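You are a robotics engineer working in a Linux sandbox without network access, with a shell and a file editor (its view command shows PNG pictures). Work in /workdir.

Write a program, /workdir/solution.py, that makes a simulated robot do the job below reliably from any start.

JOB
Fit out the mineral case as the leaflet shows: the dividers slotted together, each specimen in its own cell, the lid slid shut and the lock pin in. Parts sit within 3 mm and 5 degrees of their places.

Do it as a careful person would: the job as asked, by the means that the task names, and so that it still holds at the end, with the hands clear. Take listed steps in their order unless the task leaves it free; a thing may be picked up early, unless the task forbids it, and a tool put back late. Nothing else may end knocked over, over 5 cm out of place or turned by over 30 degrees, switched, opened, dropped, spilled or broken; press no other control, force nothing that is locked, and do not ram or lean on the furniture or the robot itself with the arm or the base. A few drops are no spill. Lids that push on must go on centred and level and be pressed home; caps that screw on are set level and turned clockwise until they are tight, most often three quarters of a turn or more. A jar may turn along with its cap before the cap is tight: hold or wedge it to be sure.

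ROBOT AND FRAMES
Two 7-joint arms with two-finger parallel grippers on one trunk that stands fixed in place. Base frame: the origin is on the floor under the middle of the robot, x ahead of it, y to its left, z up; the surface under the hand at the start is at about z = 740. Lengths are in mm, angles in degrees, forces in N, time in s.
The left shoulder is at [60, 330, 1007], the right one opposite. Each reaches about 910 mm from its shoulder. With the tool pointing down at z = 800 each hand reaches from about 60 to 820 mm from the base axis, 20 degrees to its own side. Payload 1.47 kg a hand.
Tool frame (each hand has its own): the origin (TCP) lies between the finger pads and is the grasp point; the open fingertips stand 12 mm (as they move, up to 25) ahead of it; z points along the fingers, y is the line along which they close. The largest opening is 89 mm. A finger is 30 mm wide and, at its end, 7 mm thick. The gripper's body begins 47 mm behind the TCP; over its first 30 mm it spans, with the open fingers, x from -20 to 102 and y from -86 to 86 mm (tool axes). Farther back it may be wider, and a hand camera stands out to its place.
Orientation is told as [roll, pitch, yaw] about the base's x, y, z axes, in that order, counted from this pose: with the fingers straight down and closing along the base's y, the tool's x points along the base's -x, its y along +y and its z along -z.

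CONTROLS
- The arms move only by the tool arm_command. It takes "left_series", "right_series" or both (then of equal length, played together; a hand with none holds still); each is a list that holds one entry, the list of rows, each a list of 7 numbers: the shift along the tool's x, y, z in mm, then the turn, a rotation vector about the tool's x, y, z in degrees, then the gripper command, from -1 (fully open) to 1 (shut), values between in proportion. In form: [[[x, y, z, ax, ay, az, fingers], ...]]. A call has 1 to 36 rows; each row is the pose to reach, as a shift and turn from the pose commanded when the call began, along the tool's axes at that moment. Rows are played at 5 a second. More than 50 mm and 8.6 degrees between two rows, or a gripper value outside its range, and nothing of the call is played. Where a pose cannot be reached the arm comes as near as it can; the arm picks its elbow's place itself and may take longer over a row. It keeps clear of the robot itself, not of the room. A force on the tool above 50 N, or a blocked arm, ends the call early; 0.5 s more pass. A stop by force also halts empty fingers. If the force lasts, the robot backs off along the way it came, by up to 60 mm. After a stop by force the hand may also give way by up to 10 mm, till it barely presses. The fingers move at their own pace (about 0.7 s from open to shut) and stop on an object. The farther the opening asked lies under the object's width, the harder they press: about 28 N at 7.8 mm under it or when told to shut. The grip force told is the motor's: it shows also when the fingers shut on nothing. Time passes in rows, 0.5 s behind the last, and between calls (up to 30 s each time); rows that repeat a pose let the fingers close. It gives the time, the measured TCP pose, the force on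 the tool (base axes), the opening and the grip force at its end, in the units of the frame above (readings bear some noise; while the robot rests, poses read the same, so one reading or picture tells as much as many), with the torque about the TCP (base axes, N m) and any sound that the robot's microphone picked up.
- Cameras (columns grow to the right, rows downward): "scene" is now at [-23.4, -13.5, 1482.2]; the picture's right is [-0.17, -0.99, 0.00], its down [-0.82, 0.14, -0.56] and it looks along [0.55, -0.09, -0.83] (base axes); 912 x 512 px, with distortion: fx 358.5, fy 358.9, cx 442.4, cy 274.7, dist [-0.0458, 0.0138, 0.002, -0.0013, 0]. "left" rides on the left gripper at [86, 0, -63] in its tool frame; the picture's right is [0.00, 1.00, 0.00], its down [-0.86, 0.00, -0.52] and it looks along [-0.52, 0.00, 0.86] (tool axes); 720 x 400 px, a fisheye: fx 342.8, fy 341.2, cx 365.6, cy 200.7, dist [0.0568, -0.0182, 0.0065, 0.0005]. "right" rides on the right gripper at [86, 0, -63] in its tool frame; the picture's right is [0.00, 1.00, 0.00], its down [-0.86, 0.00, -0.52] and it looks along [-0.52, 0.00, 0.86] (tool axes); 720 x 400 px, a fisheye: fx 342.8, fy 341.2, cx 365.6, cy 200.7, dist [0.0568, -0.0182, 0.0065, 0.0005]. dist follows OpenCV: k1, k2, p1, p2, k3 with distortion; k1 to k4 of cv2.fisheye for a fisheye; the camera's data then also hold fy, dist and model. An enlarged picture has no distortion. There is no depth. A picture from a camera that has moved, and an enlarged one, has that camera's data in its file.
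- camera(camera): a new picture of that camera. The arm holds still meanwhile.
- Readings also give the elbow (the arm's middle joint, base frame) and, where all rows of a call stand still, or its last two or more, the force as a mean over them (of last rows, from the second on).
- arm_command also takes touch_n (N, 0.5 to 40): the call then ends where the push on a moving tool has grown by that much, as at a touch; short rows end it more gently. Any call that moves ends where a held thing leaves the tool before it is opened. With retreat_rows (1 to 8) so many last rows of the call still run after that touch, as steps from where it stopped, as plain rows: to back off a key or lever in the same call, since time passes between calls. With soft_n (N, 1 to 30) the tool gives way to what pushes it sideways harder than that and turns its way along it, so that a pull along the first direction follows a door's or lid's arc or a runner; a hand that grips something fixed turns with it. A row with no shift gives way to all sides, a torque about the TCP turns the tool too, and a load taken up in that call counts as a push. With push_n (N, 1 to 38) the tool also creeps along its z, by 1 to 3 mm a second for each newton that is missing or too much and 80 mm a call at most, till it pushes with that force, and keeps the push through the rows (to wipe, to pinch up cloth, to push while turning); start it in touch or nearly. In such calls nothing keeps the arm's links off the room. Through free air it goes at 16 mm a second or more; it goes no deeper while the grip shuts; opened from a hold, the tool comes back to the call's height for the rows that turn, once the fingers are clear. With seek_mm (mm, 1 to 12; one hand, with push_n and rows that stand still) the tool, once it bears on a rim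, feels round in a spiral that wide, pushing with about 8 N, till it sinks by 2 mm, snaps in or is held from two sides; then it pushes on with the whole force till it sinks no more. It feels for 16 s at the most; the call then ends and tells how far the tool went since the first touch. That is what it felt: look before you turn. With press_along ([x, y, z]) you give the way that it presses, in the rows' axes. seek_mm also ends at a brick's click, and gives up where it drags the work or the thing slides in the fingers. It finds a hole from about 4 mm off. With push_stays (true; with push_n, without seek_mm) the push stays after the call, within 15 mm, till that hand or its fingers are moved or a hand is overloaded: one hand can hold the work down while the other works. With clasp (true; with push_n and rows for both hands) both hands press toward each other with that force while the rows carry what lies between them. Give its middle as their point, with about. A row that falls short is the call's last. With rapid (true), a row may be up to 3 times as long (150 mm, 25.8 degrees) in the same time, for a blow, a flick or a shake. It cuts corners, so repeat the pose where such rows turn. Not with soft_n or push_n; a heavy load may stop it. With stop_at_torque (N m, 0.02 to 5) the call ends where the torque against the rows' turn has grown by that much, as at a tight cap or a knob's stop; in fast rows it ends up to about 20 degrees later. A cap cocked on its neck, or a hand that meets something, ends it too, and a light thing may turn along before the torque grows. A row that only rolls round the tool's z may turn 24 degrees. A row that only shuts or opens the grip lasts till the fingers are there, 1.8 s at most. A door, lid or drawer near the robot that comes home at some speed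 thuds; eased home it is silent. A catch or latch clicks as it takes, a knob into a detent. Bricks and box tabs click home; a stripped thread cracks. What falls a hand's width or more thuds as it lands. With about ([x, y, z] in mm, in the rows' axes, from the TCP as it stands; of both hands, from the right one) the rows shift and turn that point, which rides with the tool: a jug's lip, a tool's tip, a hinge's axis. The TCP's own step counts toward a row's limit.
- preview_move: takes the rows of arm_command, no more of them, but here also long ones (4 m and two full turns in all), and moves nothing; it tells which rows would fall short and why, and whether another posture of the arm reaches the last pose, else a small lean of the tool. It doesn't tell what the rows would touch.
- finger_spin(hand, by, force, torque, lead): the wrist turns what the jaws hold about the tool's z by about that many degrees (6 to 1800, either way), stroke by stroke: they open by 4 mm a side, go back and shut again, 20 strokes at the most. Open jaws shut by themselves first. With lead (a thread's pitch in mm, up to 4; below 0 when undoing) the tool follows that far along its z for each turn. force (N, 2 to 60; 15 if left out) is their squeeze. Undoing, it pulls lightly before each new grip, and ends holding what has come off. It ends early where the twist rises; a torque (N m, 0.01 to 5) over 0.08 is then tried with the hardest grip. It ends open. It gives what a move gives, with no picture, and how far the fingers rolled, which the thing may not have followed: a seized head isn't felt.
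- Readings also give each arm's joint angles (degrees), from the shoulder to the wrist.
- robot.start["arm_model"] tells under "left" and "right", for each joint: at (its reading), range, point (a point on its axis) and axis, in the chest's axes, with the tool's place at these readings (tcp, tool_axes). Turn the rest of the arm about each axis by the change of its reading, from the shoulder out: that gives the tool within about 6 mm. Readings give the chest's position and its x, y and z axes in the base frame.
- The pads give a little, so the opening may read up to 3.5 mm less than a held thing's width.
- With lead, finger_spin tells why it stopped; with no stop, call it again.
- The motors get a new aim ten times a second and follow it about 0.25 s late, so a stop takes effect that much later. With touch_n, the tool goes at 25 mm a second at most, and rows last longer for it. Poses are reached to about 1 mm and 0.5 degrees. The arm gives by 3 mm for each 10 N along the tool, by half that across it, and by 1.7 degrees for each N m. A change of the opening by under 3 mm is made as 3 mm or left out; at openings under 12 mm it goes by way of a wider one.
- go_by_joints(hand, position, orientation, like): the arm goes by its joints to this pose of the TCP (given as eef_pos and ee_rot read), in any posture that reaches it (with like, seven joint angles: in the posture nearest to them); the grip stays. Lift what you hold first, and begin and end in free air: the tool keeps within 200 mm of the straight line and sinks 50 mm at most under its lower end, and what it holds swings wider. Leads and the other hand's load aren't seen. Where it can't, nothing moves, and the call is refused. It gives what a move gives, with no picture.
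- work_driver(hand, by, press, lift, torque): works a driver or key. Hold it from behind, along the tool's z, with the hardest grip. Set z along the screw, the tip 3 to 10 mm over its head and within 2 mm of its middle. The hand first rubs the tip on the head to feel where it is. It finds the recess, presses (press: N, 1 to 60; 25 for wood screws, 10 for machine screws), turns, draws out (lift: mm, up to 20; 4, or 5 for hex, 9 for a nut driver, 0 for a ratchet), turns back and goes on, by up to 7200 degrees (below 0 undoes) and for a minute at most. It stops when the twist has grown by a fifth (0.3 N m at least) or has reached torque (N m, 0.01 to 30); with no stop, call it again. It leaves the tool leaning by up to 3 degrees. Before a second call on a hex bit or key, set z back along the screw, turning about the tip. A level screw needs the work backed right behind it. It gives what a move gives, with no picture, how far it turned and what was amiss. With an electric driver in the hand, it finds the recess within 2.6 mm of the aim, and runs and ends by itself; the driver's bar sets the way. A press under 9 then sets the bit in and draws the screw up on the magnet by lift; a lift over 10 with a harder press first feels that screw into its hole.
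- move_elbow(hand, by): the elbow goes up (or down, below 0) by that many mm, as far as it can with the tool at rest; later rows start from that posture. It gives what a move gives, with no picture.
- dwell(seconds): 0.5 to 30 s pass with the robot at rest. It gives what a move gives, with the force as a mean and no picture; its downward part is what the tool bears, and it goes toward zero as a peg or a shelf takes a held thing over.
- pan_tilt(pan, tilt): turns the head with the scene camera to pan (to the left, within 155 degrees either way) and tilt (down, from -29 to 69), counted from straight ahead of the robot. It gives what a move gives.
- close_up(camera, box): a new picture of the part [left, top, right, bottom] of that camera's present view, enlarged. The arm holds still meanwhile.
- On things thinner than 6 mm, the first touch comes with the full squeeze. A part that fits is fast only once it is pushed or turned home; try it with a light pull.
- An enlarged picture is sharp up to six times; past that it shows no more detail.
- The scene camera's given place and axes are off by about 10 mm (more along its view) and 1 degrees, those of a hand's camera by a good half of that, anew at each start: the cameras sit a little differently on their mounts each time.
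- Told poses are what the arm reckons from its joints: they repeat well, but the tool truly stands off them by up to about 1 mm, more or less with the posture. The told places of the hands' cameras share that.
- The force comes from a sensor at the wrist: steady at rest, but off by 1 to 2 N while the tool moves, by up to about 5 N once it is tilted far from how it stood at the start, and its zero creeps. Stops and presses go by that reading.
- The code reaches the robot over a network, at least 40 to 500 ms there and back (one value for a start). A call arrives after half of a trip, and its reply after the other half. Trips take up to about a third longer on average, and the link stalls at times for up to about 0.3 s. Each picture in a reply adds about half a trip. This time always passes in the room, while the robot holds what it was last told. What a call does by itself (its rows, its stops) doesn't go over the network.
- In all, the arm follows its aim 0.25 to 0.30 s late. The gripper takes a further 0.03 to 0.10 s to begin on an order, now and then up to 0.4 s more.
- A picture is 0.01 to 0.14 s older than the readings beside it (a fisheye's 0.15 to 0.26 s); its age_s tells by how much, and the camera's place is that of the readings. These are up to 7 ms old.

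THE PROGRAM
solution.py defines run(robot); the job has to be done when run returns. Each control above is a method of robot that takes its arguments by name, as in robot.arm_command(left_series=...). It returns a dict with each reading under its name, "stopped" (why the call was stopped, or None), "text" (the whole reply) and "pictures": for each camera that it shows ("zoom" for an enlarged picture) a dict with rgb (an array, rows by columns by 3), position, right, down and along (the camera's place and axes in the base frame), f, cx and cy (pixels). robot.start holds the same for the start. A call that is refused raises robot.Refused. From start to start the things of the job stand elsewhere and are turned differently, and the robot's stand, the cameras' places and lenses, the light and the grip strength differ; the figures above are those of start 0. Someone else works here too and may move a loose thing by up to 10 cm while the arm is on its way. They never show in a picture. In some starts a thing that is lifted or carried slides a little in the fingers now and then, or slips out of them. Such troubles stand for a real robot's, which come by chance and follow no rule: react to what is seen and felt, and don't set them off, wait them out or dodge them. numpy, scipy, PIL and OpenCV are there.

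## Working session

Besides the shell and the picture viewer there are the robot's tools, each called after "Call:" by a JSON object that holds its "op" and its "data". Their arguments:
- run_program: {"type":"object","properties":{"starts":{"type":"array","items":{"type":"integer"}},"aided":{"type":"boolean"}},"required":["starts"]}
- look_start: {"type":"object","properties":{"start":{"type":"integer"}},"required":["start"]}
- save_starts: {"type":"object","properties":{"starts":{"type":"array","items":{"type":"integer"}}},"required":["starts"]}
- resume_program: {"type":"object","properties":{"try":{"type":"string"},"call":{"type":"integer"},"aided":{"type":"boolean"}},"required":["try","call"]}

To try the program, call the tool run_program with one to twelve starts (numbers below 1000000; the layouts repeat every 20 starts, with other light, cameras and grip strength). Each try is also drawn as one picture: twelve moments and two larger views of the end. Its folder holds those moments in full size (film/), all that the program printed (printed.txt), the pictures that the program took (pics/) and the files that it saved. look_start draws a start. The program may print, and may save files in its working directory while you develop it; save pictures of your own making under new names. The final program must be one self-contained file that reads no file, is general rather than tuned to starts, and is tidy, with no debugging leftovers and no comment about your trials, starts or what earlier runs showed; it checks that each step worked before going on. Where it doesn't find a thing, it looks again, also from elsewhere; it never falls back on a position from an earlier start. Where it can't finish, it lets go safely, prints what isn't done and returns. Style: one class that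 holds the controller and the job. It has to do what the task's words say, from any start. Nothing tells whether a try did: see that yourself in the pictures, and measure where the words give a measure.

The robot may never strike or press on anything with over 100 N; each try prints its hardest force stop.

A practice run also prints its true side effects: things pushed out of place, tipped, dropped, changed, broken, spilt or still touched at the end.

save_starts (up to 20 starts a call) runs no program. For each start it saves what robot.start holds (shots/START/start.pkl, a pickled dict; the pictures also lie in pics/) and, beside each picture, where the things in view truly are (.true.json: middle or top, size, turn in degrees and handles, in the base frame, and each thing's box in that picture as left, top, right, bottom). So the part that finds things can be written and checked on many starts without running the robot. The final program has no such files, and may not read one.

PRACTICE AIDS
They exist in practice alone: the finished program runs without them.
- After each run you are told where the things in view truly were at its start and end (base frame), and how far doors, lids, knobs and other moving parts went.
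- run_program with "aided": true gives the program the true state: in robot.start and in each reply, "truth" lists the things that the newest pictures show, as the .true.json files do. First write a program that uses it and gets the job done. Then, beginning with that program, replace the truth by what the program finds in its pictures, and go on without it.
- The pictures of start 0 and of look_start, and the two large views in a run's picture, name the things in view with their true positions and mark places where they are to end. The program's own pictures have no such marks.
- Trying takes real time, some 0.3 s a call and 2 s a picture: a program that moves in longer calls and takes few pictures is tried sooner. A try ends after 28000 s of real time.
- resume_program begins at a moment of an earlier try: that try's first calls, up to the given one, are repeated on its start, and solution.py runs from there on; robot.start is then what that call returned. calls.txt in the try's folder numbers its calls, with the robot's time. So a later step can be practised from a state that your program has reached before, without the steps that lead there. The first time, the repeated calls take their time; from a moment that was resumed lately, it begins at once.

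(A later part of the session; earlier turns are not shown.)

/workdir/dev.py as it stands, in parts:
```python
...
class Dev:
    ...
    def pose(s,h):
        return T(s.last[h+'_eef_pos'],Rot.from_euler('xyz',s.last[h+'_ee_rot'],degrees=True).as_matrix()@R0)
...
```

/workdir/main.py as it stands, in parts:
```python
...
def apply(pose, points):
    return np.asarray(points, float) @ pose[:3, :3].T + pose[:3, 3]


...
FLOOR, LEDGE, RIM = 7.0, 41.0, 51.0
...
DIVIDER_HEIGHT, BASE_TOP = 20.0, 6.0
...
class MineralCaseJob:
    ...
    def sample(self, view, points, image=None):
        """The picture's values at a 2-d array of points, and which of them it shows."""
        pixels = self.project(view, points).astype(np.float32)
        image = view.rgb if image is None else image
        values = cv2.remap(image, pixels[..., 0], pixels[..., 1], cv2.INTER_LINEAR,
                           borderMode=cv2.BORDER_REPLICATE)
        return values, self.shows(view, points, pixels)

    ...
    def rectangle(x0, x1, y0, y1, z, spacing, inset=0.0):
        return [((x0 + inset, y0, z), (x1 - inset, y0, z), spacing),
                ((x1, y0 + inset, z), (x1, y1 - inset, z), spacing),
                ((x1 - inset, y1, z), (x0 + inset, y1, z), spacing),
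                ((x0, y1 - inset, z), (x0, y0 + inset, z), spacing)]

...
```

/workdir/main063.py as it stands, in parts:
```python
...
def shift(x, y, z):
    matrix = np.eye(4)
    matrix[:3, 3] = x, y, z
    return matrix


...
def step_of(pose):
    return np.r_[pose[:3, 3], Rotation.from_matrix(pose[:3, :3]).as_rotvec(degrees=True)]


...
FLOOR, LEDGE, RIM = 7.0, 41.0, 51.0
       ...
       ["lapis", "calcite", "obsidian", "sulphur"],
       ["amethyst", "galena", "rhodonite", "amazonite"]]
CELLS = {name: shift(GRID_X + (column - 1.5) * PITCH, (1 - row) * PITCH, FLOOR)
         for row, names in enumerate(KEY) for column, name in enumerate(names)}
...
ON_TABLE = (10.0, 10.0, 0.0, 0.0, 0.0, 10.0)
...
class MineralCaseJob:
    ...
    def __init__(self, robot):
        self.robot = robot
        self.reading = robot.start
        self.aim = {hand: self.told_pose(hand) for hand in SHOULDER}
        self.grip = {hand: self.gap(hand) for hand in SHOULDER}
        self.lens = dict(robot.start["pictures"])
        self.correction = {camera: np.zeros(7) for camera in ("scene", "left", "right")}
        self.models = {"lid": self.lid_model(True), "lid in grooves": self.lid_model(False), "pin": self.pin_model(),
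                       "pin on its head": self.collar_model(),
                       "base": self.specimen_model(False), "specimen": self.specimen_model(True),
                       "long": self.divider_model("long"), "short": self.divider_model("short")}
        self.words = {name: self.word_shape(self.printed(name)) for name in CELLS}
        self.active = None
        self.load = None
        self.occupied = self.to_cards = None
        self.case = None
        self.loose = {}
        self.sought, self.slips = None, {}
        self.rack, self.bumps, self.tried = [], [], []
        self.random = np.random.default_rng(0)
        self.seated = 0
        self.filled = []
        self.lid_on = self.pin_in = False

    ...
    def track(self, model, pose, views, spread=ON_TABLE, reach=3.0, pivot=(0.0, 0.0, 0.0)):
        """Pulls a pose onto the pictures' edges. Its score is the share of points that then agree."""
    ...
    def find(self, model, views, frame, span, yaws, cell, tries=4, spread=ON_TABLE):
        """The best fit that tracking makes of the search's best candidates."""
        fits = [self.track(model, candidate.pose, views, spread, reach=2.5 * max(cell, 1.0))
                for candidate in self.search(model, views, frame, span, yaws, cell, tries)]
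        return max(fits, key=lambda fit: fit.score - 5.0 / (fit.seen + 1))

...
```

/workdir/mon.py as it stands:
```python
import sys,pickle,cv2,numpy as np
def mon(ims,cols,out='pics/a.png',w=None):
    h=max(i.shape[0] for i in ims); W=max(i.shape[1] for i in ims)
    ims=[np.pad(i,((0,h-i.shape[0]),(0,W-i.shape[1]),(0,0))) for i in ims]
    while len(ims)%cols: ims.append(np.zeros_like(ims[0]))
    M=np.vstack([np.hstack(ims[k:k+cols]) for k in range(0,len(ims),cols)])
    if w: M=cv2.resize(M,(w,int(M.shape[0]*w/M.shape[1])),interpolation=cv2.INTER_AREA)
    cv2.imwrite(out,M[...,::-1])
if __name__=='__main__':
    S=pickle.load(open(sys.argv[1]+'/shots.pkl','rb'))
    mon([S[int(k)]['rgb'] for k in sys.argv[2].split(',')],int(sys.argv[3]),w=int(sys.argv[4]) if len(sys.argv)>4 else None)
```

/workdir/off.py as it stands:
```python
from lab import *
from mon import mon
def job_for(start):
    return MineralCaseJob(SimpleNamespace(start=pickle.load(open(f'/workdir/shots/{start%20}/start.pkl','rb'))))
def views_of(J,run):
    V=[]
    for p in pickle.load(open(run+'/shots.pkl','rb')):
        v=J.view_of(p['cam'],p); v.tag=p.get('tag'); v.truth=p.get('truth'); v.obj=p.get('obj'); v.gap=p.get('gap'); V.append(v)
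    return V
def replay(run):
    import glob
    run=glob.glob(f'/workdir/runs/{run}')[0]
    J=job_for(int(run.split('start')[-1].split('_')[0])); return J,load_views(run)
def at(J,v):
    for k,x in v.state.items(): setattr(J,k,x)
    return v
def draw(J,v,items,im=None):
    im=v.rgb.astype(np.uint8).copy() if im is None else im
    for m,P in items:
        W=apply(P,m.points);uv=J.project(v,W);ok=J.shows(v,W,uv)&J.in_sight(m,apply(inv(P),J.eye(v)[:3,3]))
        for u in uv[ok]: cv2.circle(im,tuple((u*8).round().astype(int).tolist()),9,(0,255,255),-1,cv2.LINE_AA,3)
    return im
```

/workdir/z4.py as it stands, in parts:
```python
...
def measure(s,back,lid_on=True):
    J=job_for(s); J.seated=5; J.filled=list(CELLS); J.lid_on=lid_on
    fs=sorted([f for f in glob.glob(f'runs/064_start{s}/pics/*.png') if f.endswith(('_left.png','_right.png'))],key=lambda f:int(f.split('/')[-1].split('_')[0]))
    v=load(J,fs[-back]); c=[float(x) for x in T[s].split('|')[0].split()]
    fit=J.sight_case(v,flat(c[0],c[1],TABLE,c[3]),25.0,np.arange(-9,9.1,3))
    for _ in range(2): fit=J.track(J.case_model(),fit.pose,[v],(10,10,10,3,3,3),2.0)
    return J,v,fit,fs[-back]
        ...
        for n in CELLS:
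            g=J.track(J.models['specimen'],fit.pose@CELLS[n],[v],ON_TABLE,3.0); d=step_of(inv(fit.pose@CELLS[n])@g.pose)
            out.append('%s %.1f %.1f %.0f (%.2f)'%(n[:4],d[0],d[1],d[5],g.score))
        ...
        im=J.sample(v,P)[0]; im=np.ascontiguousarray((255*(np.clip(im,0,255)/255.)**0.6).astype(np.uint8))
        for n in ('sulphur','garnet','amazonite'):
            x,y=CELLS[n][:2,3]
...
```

View /workdir/pics/a.png

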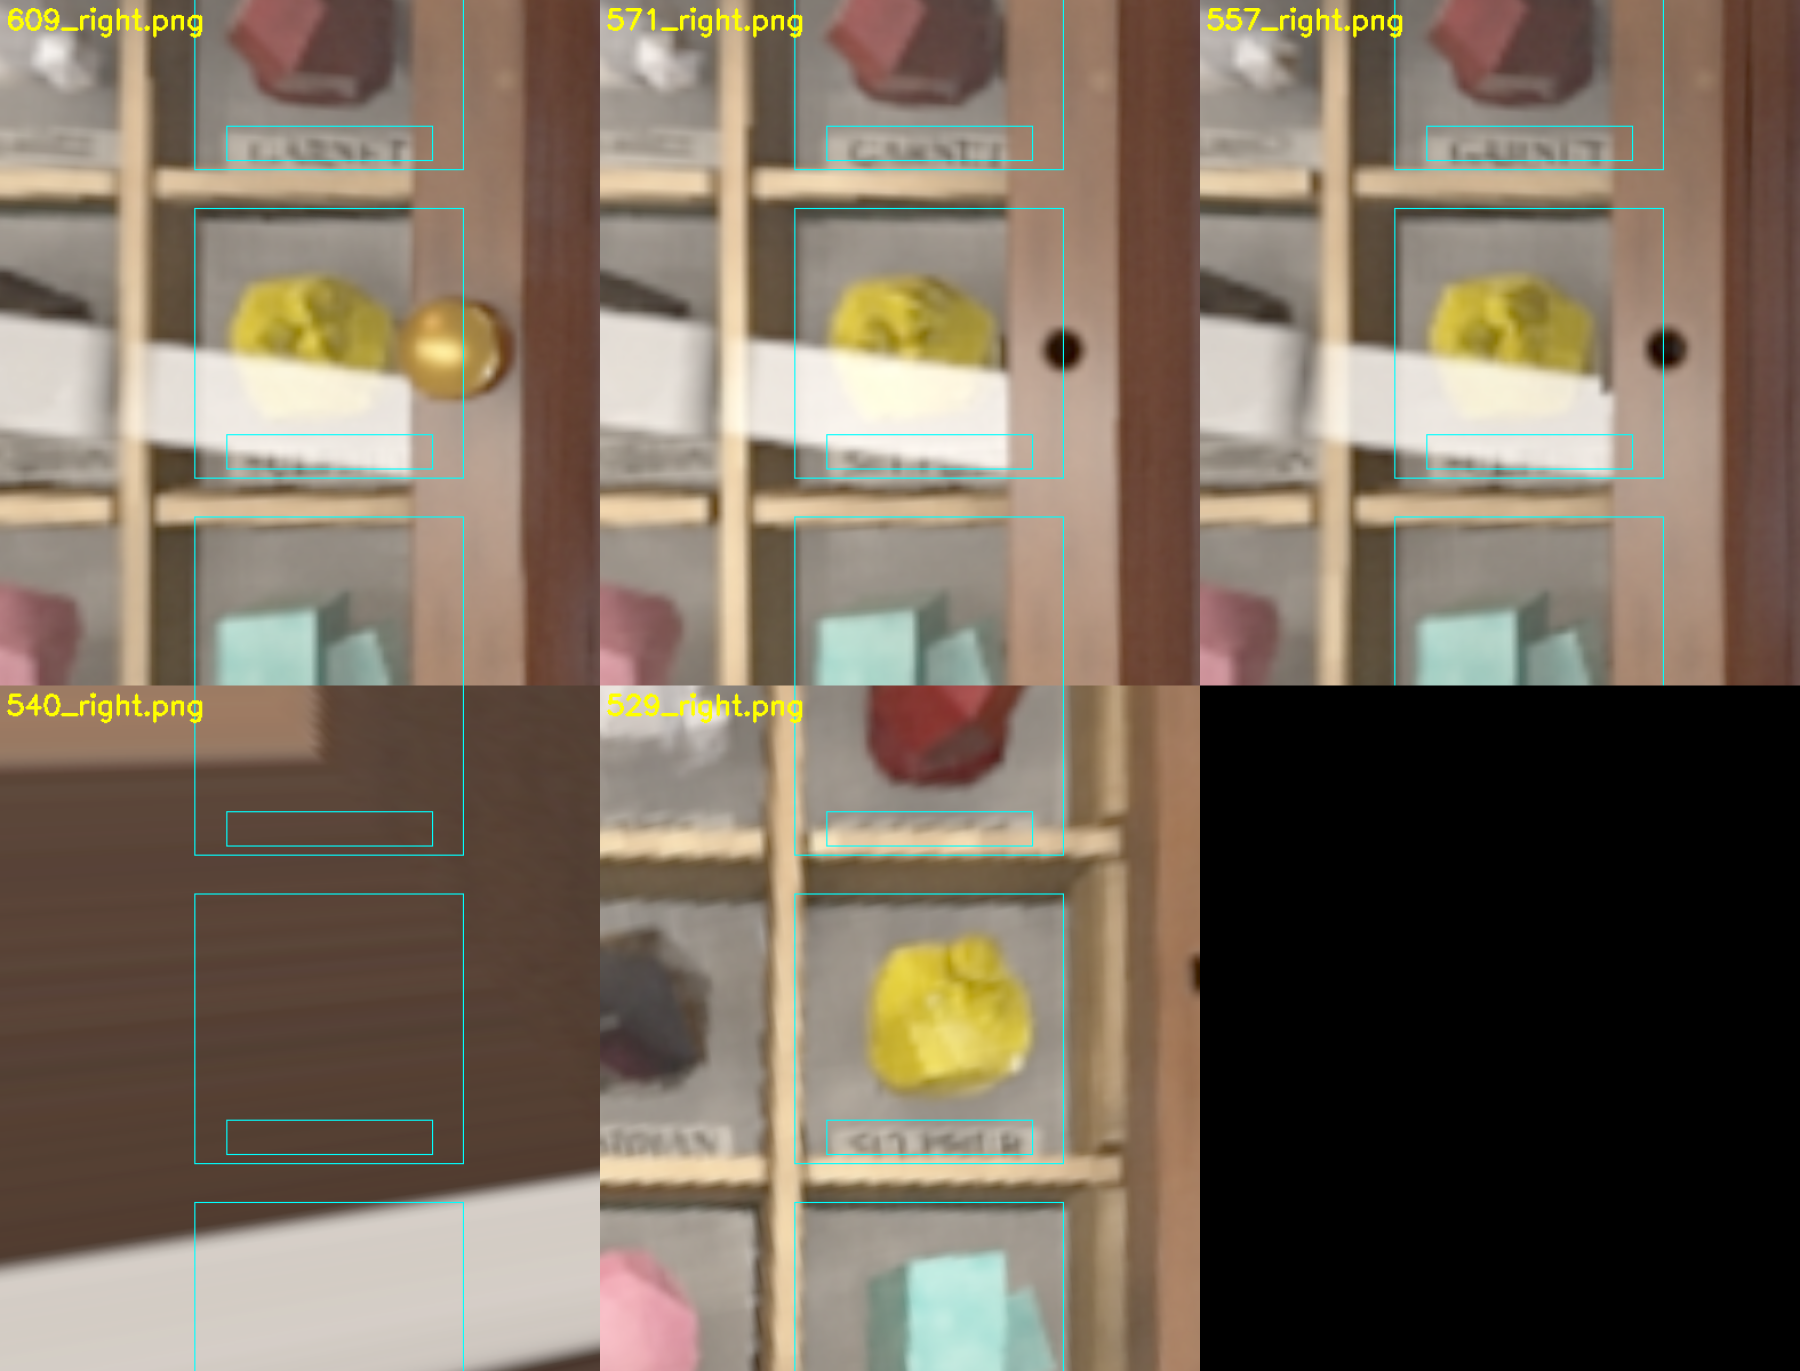

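```bash
cd /workdir && cat > z5.py <<'E'
from z4 import *
from multiprocessing import Pool
def one(s):
    J,v,fit,f=measure(s,1)
    g=J.find(J.models["lid in grooves"],[v],fit.pose@shift(110,0,LEDGE),(115.0,3.0),(0,),1.0,6,(10,1,0,0,0,0.5))
    d=step_of(inv(fit.pose@shift(0,0,LEDGE))@g.pose)
    out='%d lid out %.1f side %.1f (%.2f)'%(s,d[0],d[1],g.score)
    for n in ('rhodonite','amazonite'):
        for back in range(4,14):
            try: J,v,fit,f=measure(s,back,False)
            except Exception: continue
            if fit.score<0.6: continue
            g=J.track(J.models['specimen'],fit.pose@CELLS[n],[v],ON_TABLE,3.0); d=step_of(inv(fit.pose@CELLS[n])@g.pose)
            if g.score>0.55:
                out+=' | %s %s %.1f mm %.1f deg (%.2f)'%(n,f.split('/')[-1],norm(d[:2]),d[5],g.score); break
        else: out+=' | %s not measured'%n
    return out
with Pool(4) as p: print('\n'.join(p.map(one,list(T))))
E
OMP_NUM_THREADS=1 timeout 560 python3 z5.py; cmp solution.py main063.py && cmp solution.py runs/064_start120/solution.py && echo unchanged; grep -nE "open\(|pickle|truth|np\.load|imread|imwrite" solution.py
```

```text
120 lid out -1.4 side -0.5 (0.79) | rhodonite 682_right.png 1.1 mm 0.4 deg (0.65) | amazonite 682_right.png 0.9 mm -0.5 deg (0.70)
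121 lid out -0.7 side -0.2 (0.80) | rhodonite 533_right.png 0.7 mm -0.6 deg (0.70) | amazonite 533_right.png 2.8 mm -0.7 deg (0.62)
122 lid out -0.6 side -0.8 (0.88) | rhodonite 529_right.png 1.1 mm -0.4 deg (0.98) | amazonite 529_right.png 1.4 mm -0.1 deg (0.73)
123 lid out -0.9 side 0.7 (0.79) | rhodonite 525_right.png 1.8 mm -0.5 deg (0.57) | amazonite 551_right.png 3.0 mm -0.3 deg (0.78)
124 lid out -1.4 side 1.0 (0.62) | rhodonite 420_right.png 0.5 mm -0.6 deg (0.75) | amazonite 426_right.png 2.3 mm -0.7 deg (0.68)
125 lid out -1.0 side -0.8 (0.71) | rhodonite 461_right.png 1.4 mm -0.5 deg (0.62) | amazonite not measured
126 lid out 0.1 side 0.7 (0.82) | rhodonite 627_right.png 0.2 mm 0.2 deg (0.90) | amazonite 633_right.png 1.7 mm -0.1 deg (0.63)
127 lid out -1.0 side 0.2 (0.72) | rhodonite 594_right.png 1.6 mm 0.9 deg (0.74) | amazonite 572_right.png 2.2 mm -1.1 deg (0.64)
130 lid out -0.7 side -0.2 (0.76) | rhodonite 640_right.png 1.8 mm -2.1 deg (0.70) | amazonite 640_right.png 0.2 mm 1.2 deg (0.59)
133 lid out -0.6 side -0.5 (0.92) | rhodonite 571_right.png 0.7 mm 0.2 deg (0.76) | amazonite 571_right.png 1.8 mm 0.1 deg (0.66)
unchanged
```

```bash
cd /workdir && python3 - <<'E'
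import glob,cv2
from mon import mon
ims=[]
for d in sorted(glob.glob('runs/064_*')):
    im=cv2.imread(sorted(glob.glob(d+'/film/*.png'))[-1])[...,::-1].copy(); cv2.putText(im,d[-3:],(10,40),0,1.2,(255,255,0),2); ims.append(im)
mon(ims,3,w=1800)
E
cp pics/a.png pics/ends064.png
```

```text
(no output)
```

View /workdir/pics/ends064.png

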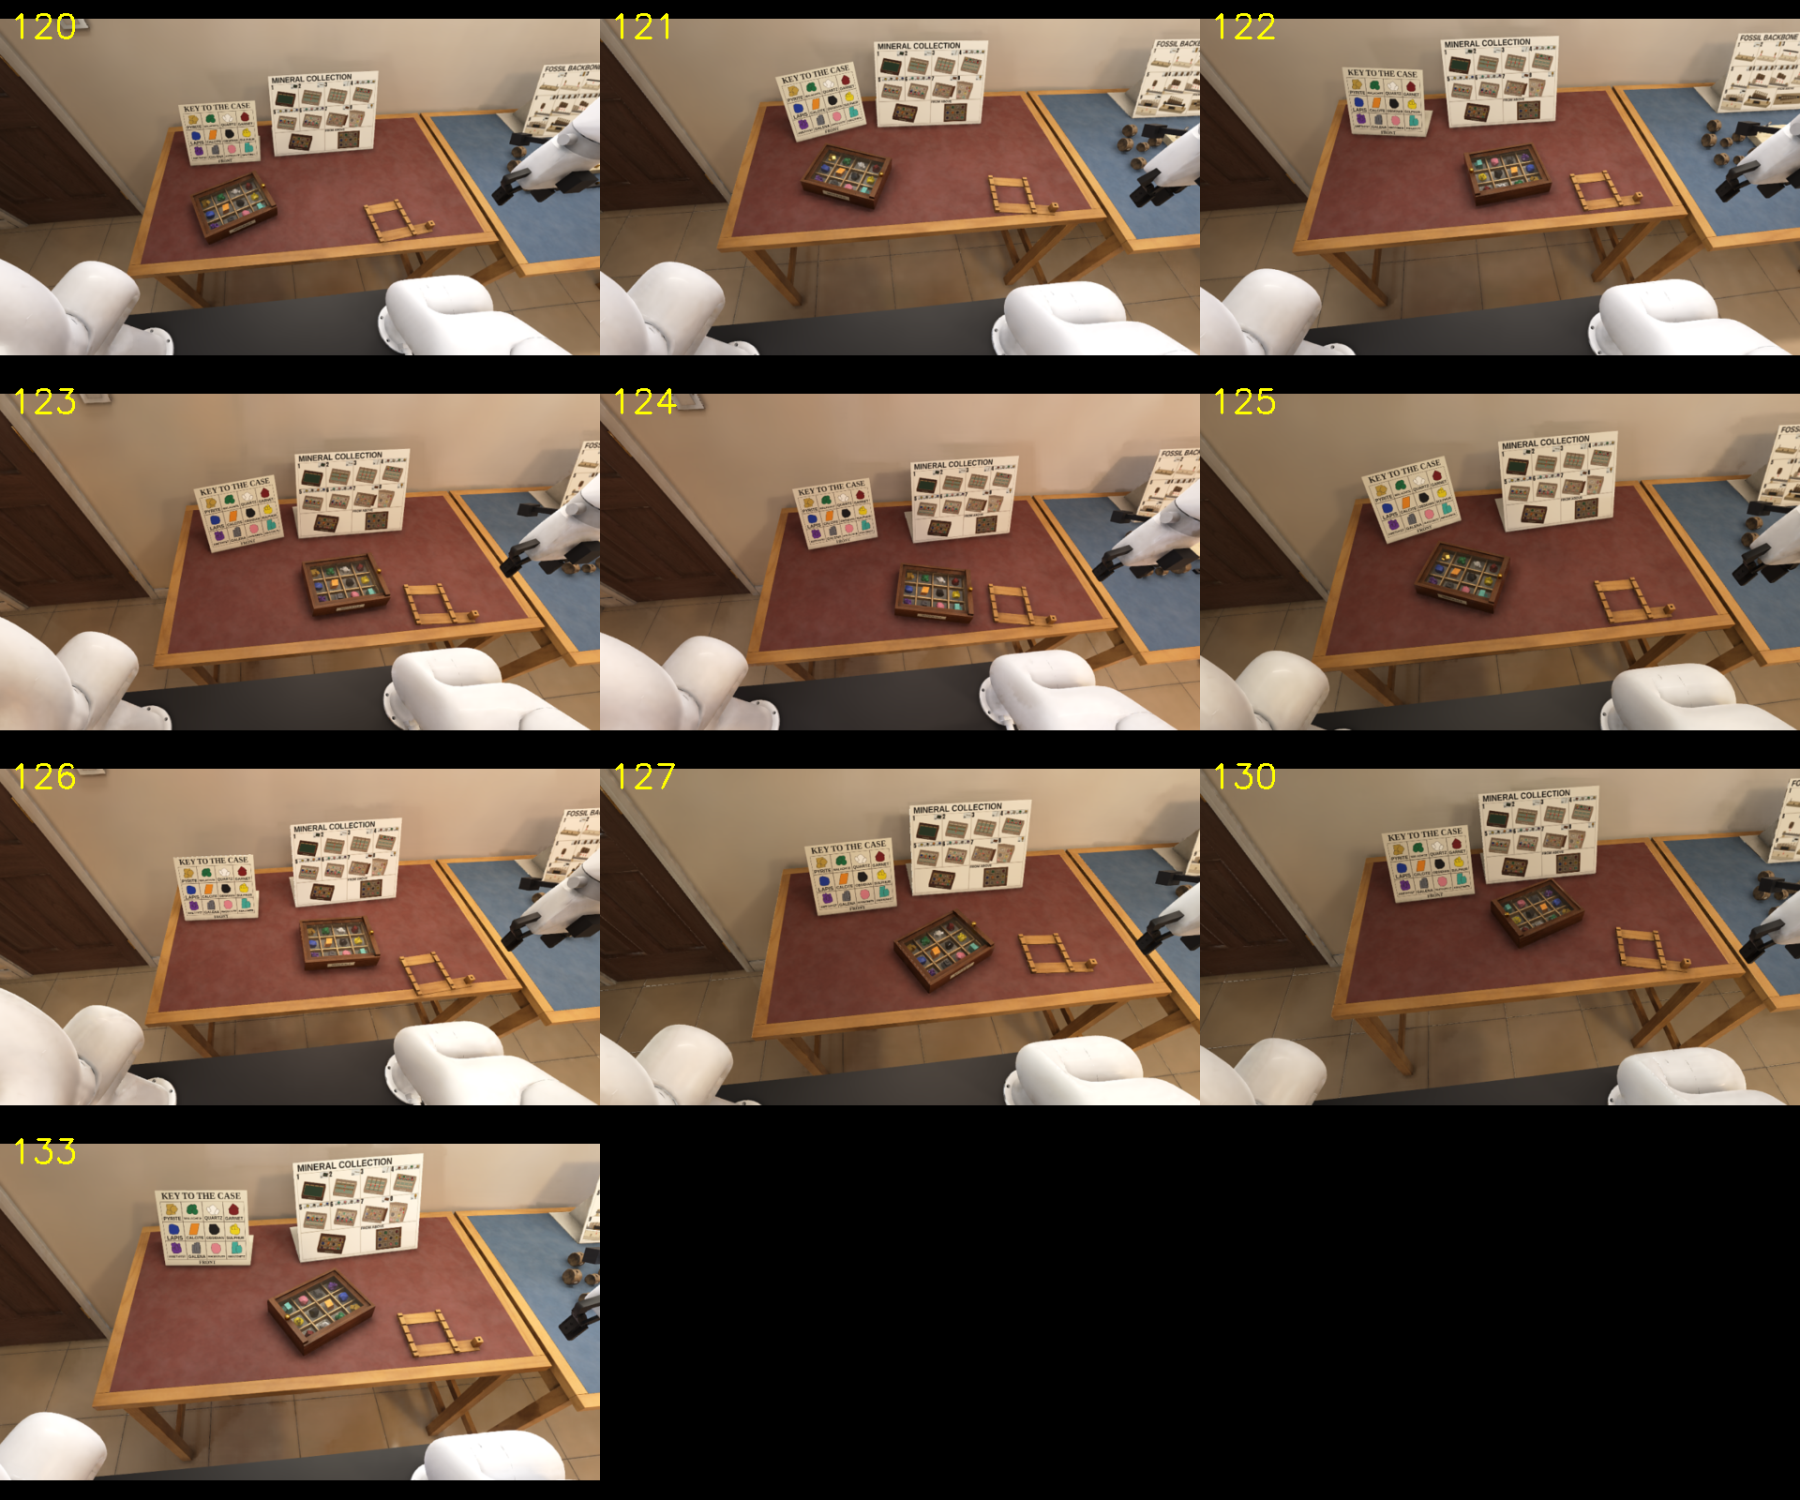

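```bash
cd /workdir && cat > z6.py <<'E'
from z4 import *
from multiprocessing import Pool
def one(a):
    s,back=a
    try: J,v,fit,f=measure(s,back,False)
    except Exception: return
    n='amazonite'
    if fit.score<0.55: return
    g=J.track(J.models['specimen'],fit.pose@CELLS[n],[v],ON_TABLE,3.0); d=step_of(inv(fit.pose@CELLS[n])@g.pose)
    if g.score<0.4: return
    x,y=CELLS[n][:2,3]
    xs,ys=x+np.arange(-35,35,.2),y+np.arange(35,-35,-.2)
    P=apply(fit.pose,np.stack([*np.meshgrid(xs,ys),np.full((len(ys),len(xs)),FLOOR+BASE_TOP)],-1))
    im=np.ascontiguousarray((255*(np.clip(J.sample(v,P)[0],0,255)/255.)**0.6).astype(np.uint8))
    for a,b,c,e in ((-23.5,23.5,-23.5,23.5),(-18,18,-22.1,-15.9)):
        cv2.rectangle(im,(round((35+a)*5),round((35-c)*5)),(round((35+b)*5),round((35-e)*5)),(255,0,0),1)
    t='%d %s %.1f %.1f (%.2f/%.2f)'%(s,f.split('/')[-1][:3],d[0],d[1],g.score,fit.score)
    cv2.putText(im,t,(3,18),0,0.6,(255,255,0),2); return t,im
with Pool(4) as p: R=[r for r in p.map(one,[(s,b) for s in (121,123,125) for b in range(1,11)]) if r]
print('\n'.join(r[0] for r in R)); mon([r[1] for r in R],5,w=1900)
E
OMP_NUM_THREADS=1 timeout 560 python3 z6.py
```

```text
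121 636 -1.2 -0.5 (0.44/0.60)
121 564 -0.5 1.2 (0.41/0.60)
121 533 2.8 0.2 (0.62/0.72)
123 551 -0.2 -3.0 (0.78/0.90)
123 545 -0.2 0.1 (0.67/0.79)
123 525 -2.4 -1.1 (0.43/0.71)
123 411 1.8 0.1 (0.71/0.89)
125 588 -0.2 -1.3 (0.46/0.56)
125 506 -0.4 -0.8 (0.40/0.56)
125 492 -0.9 -1.1 (0.43/0.61)
125 461 2.6 0.7 (0.54/0.69)
```

View /workdir/pics/a.png

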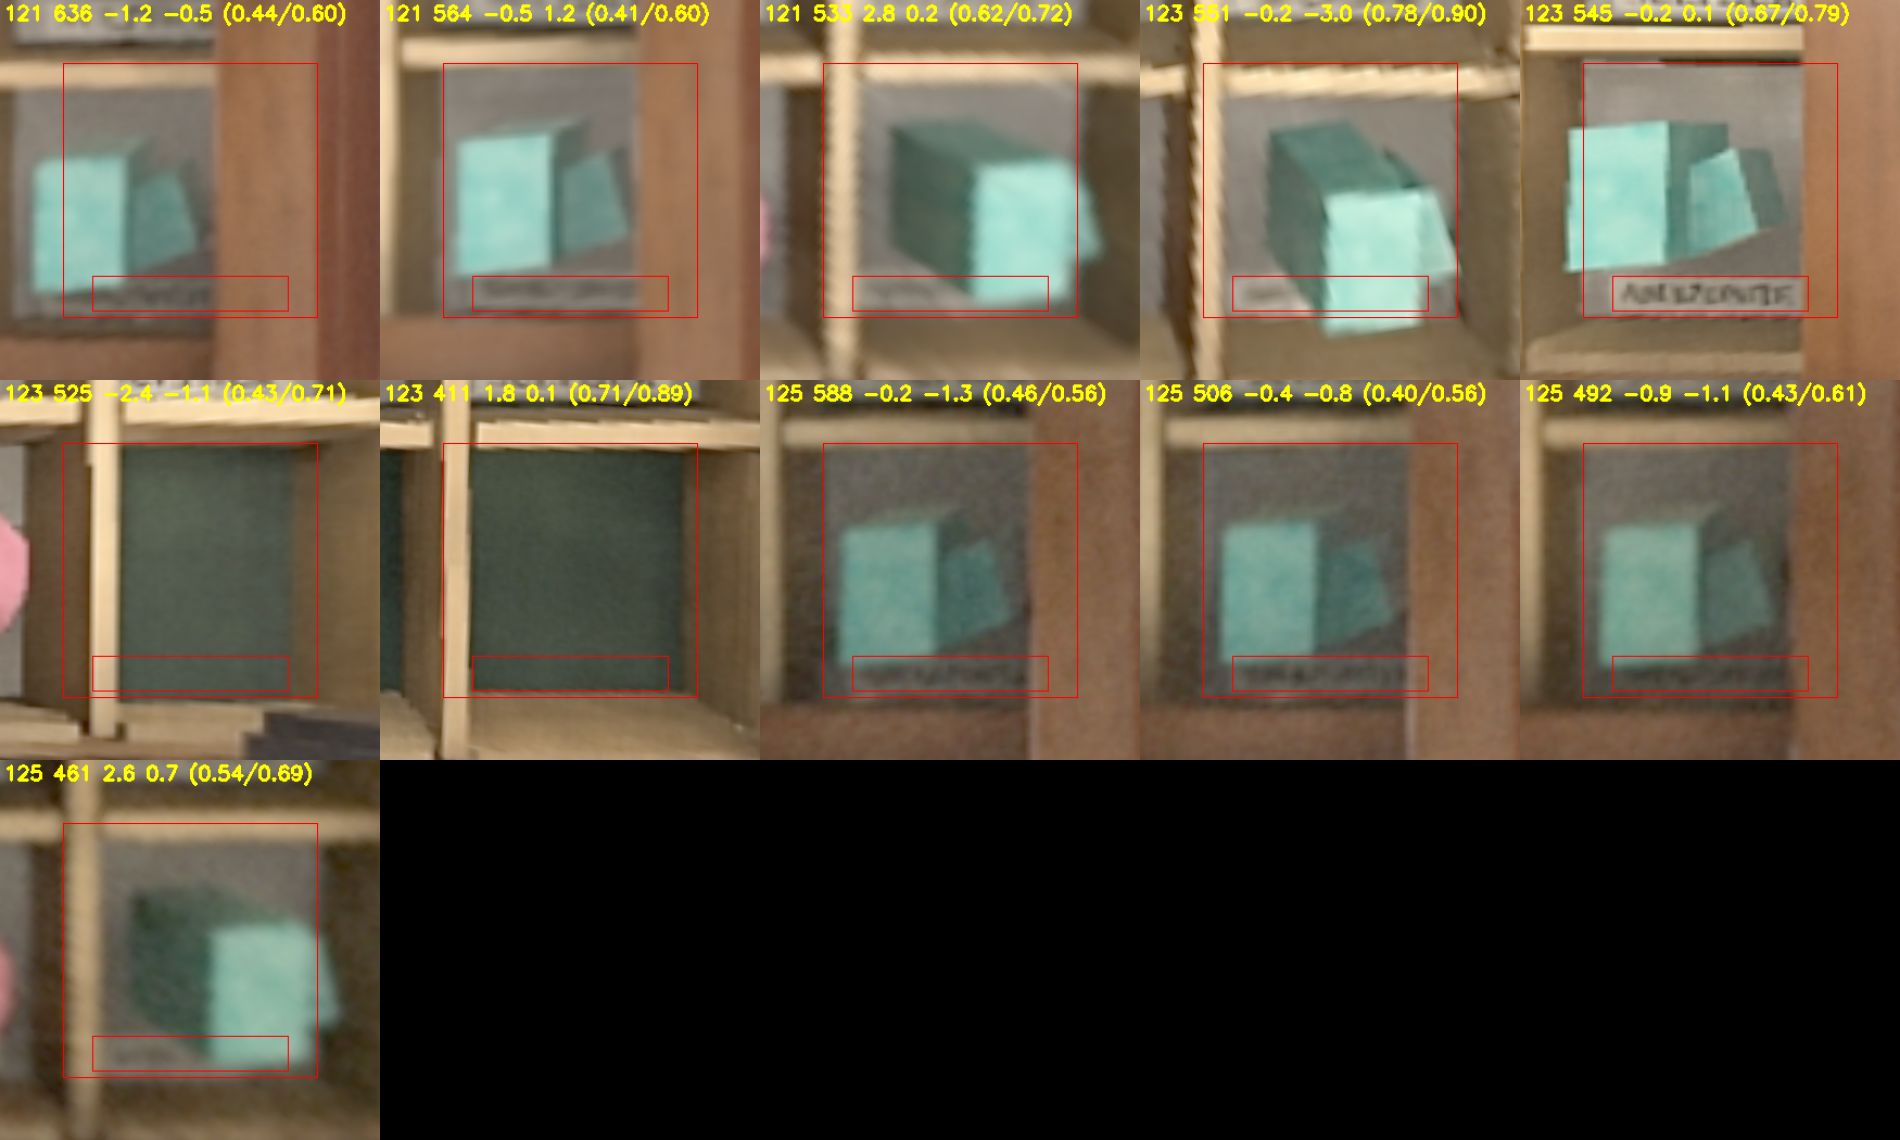

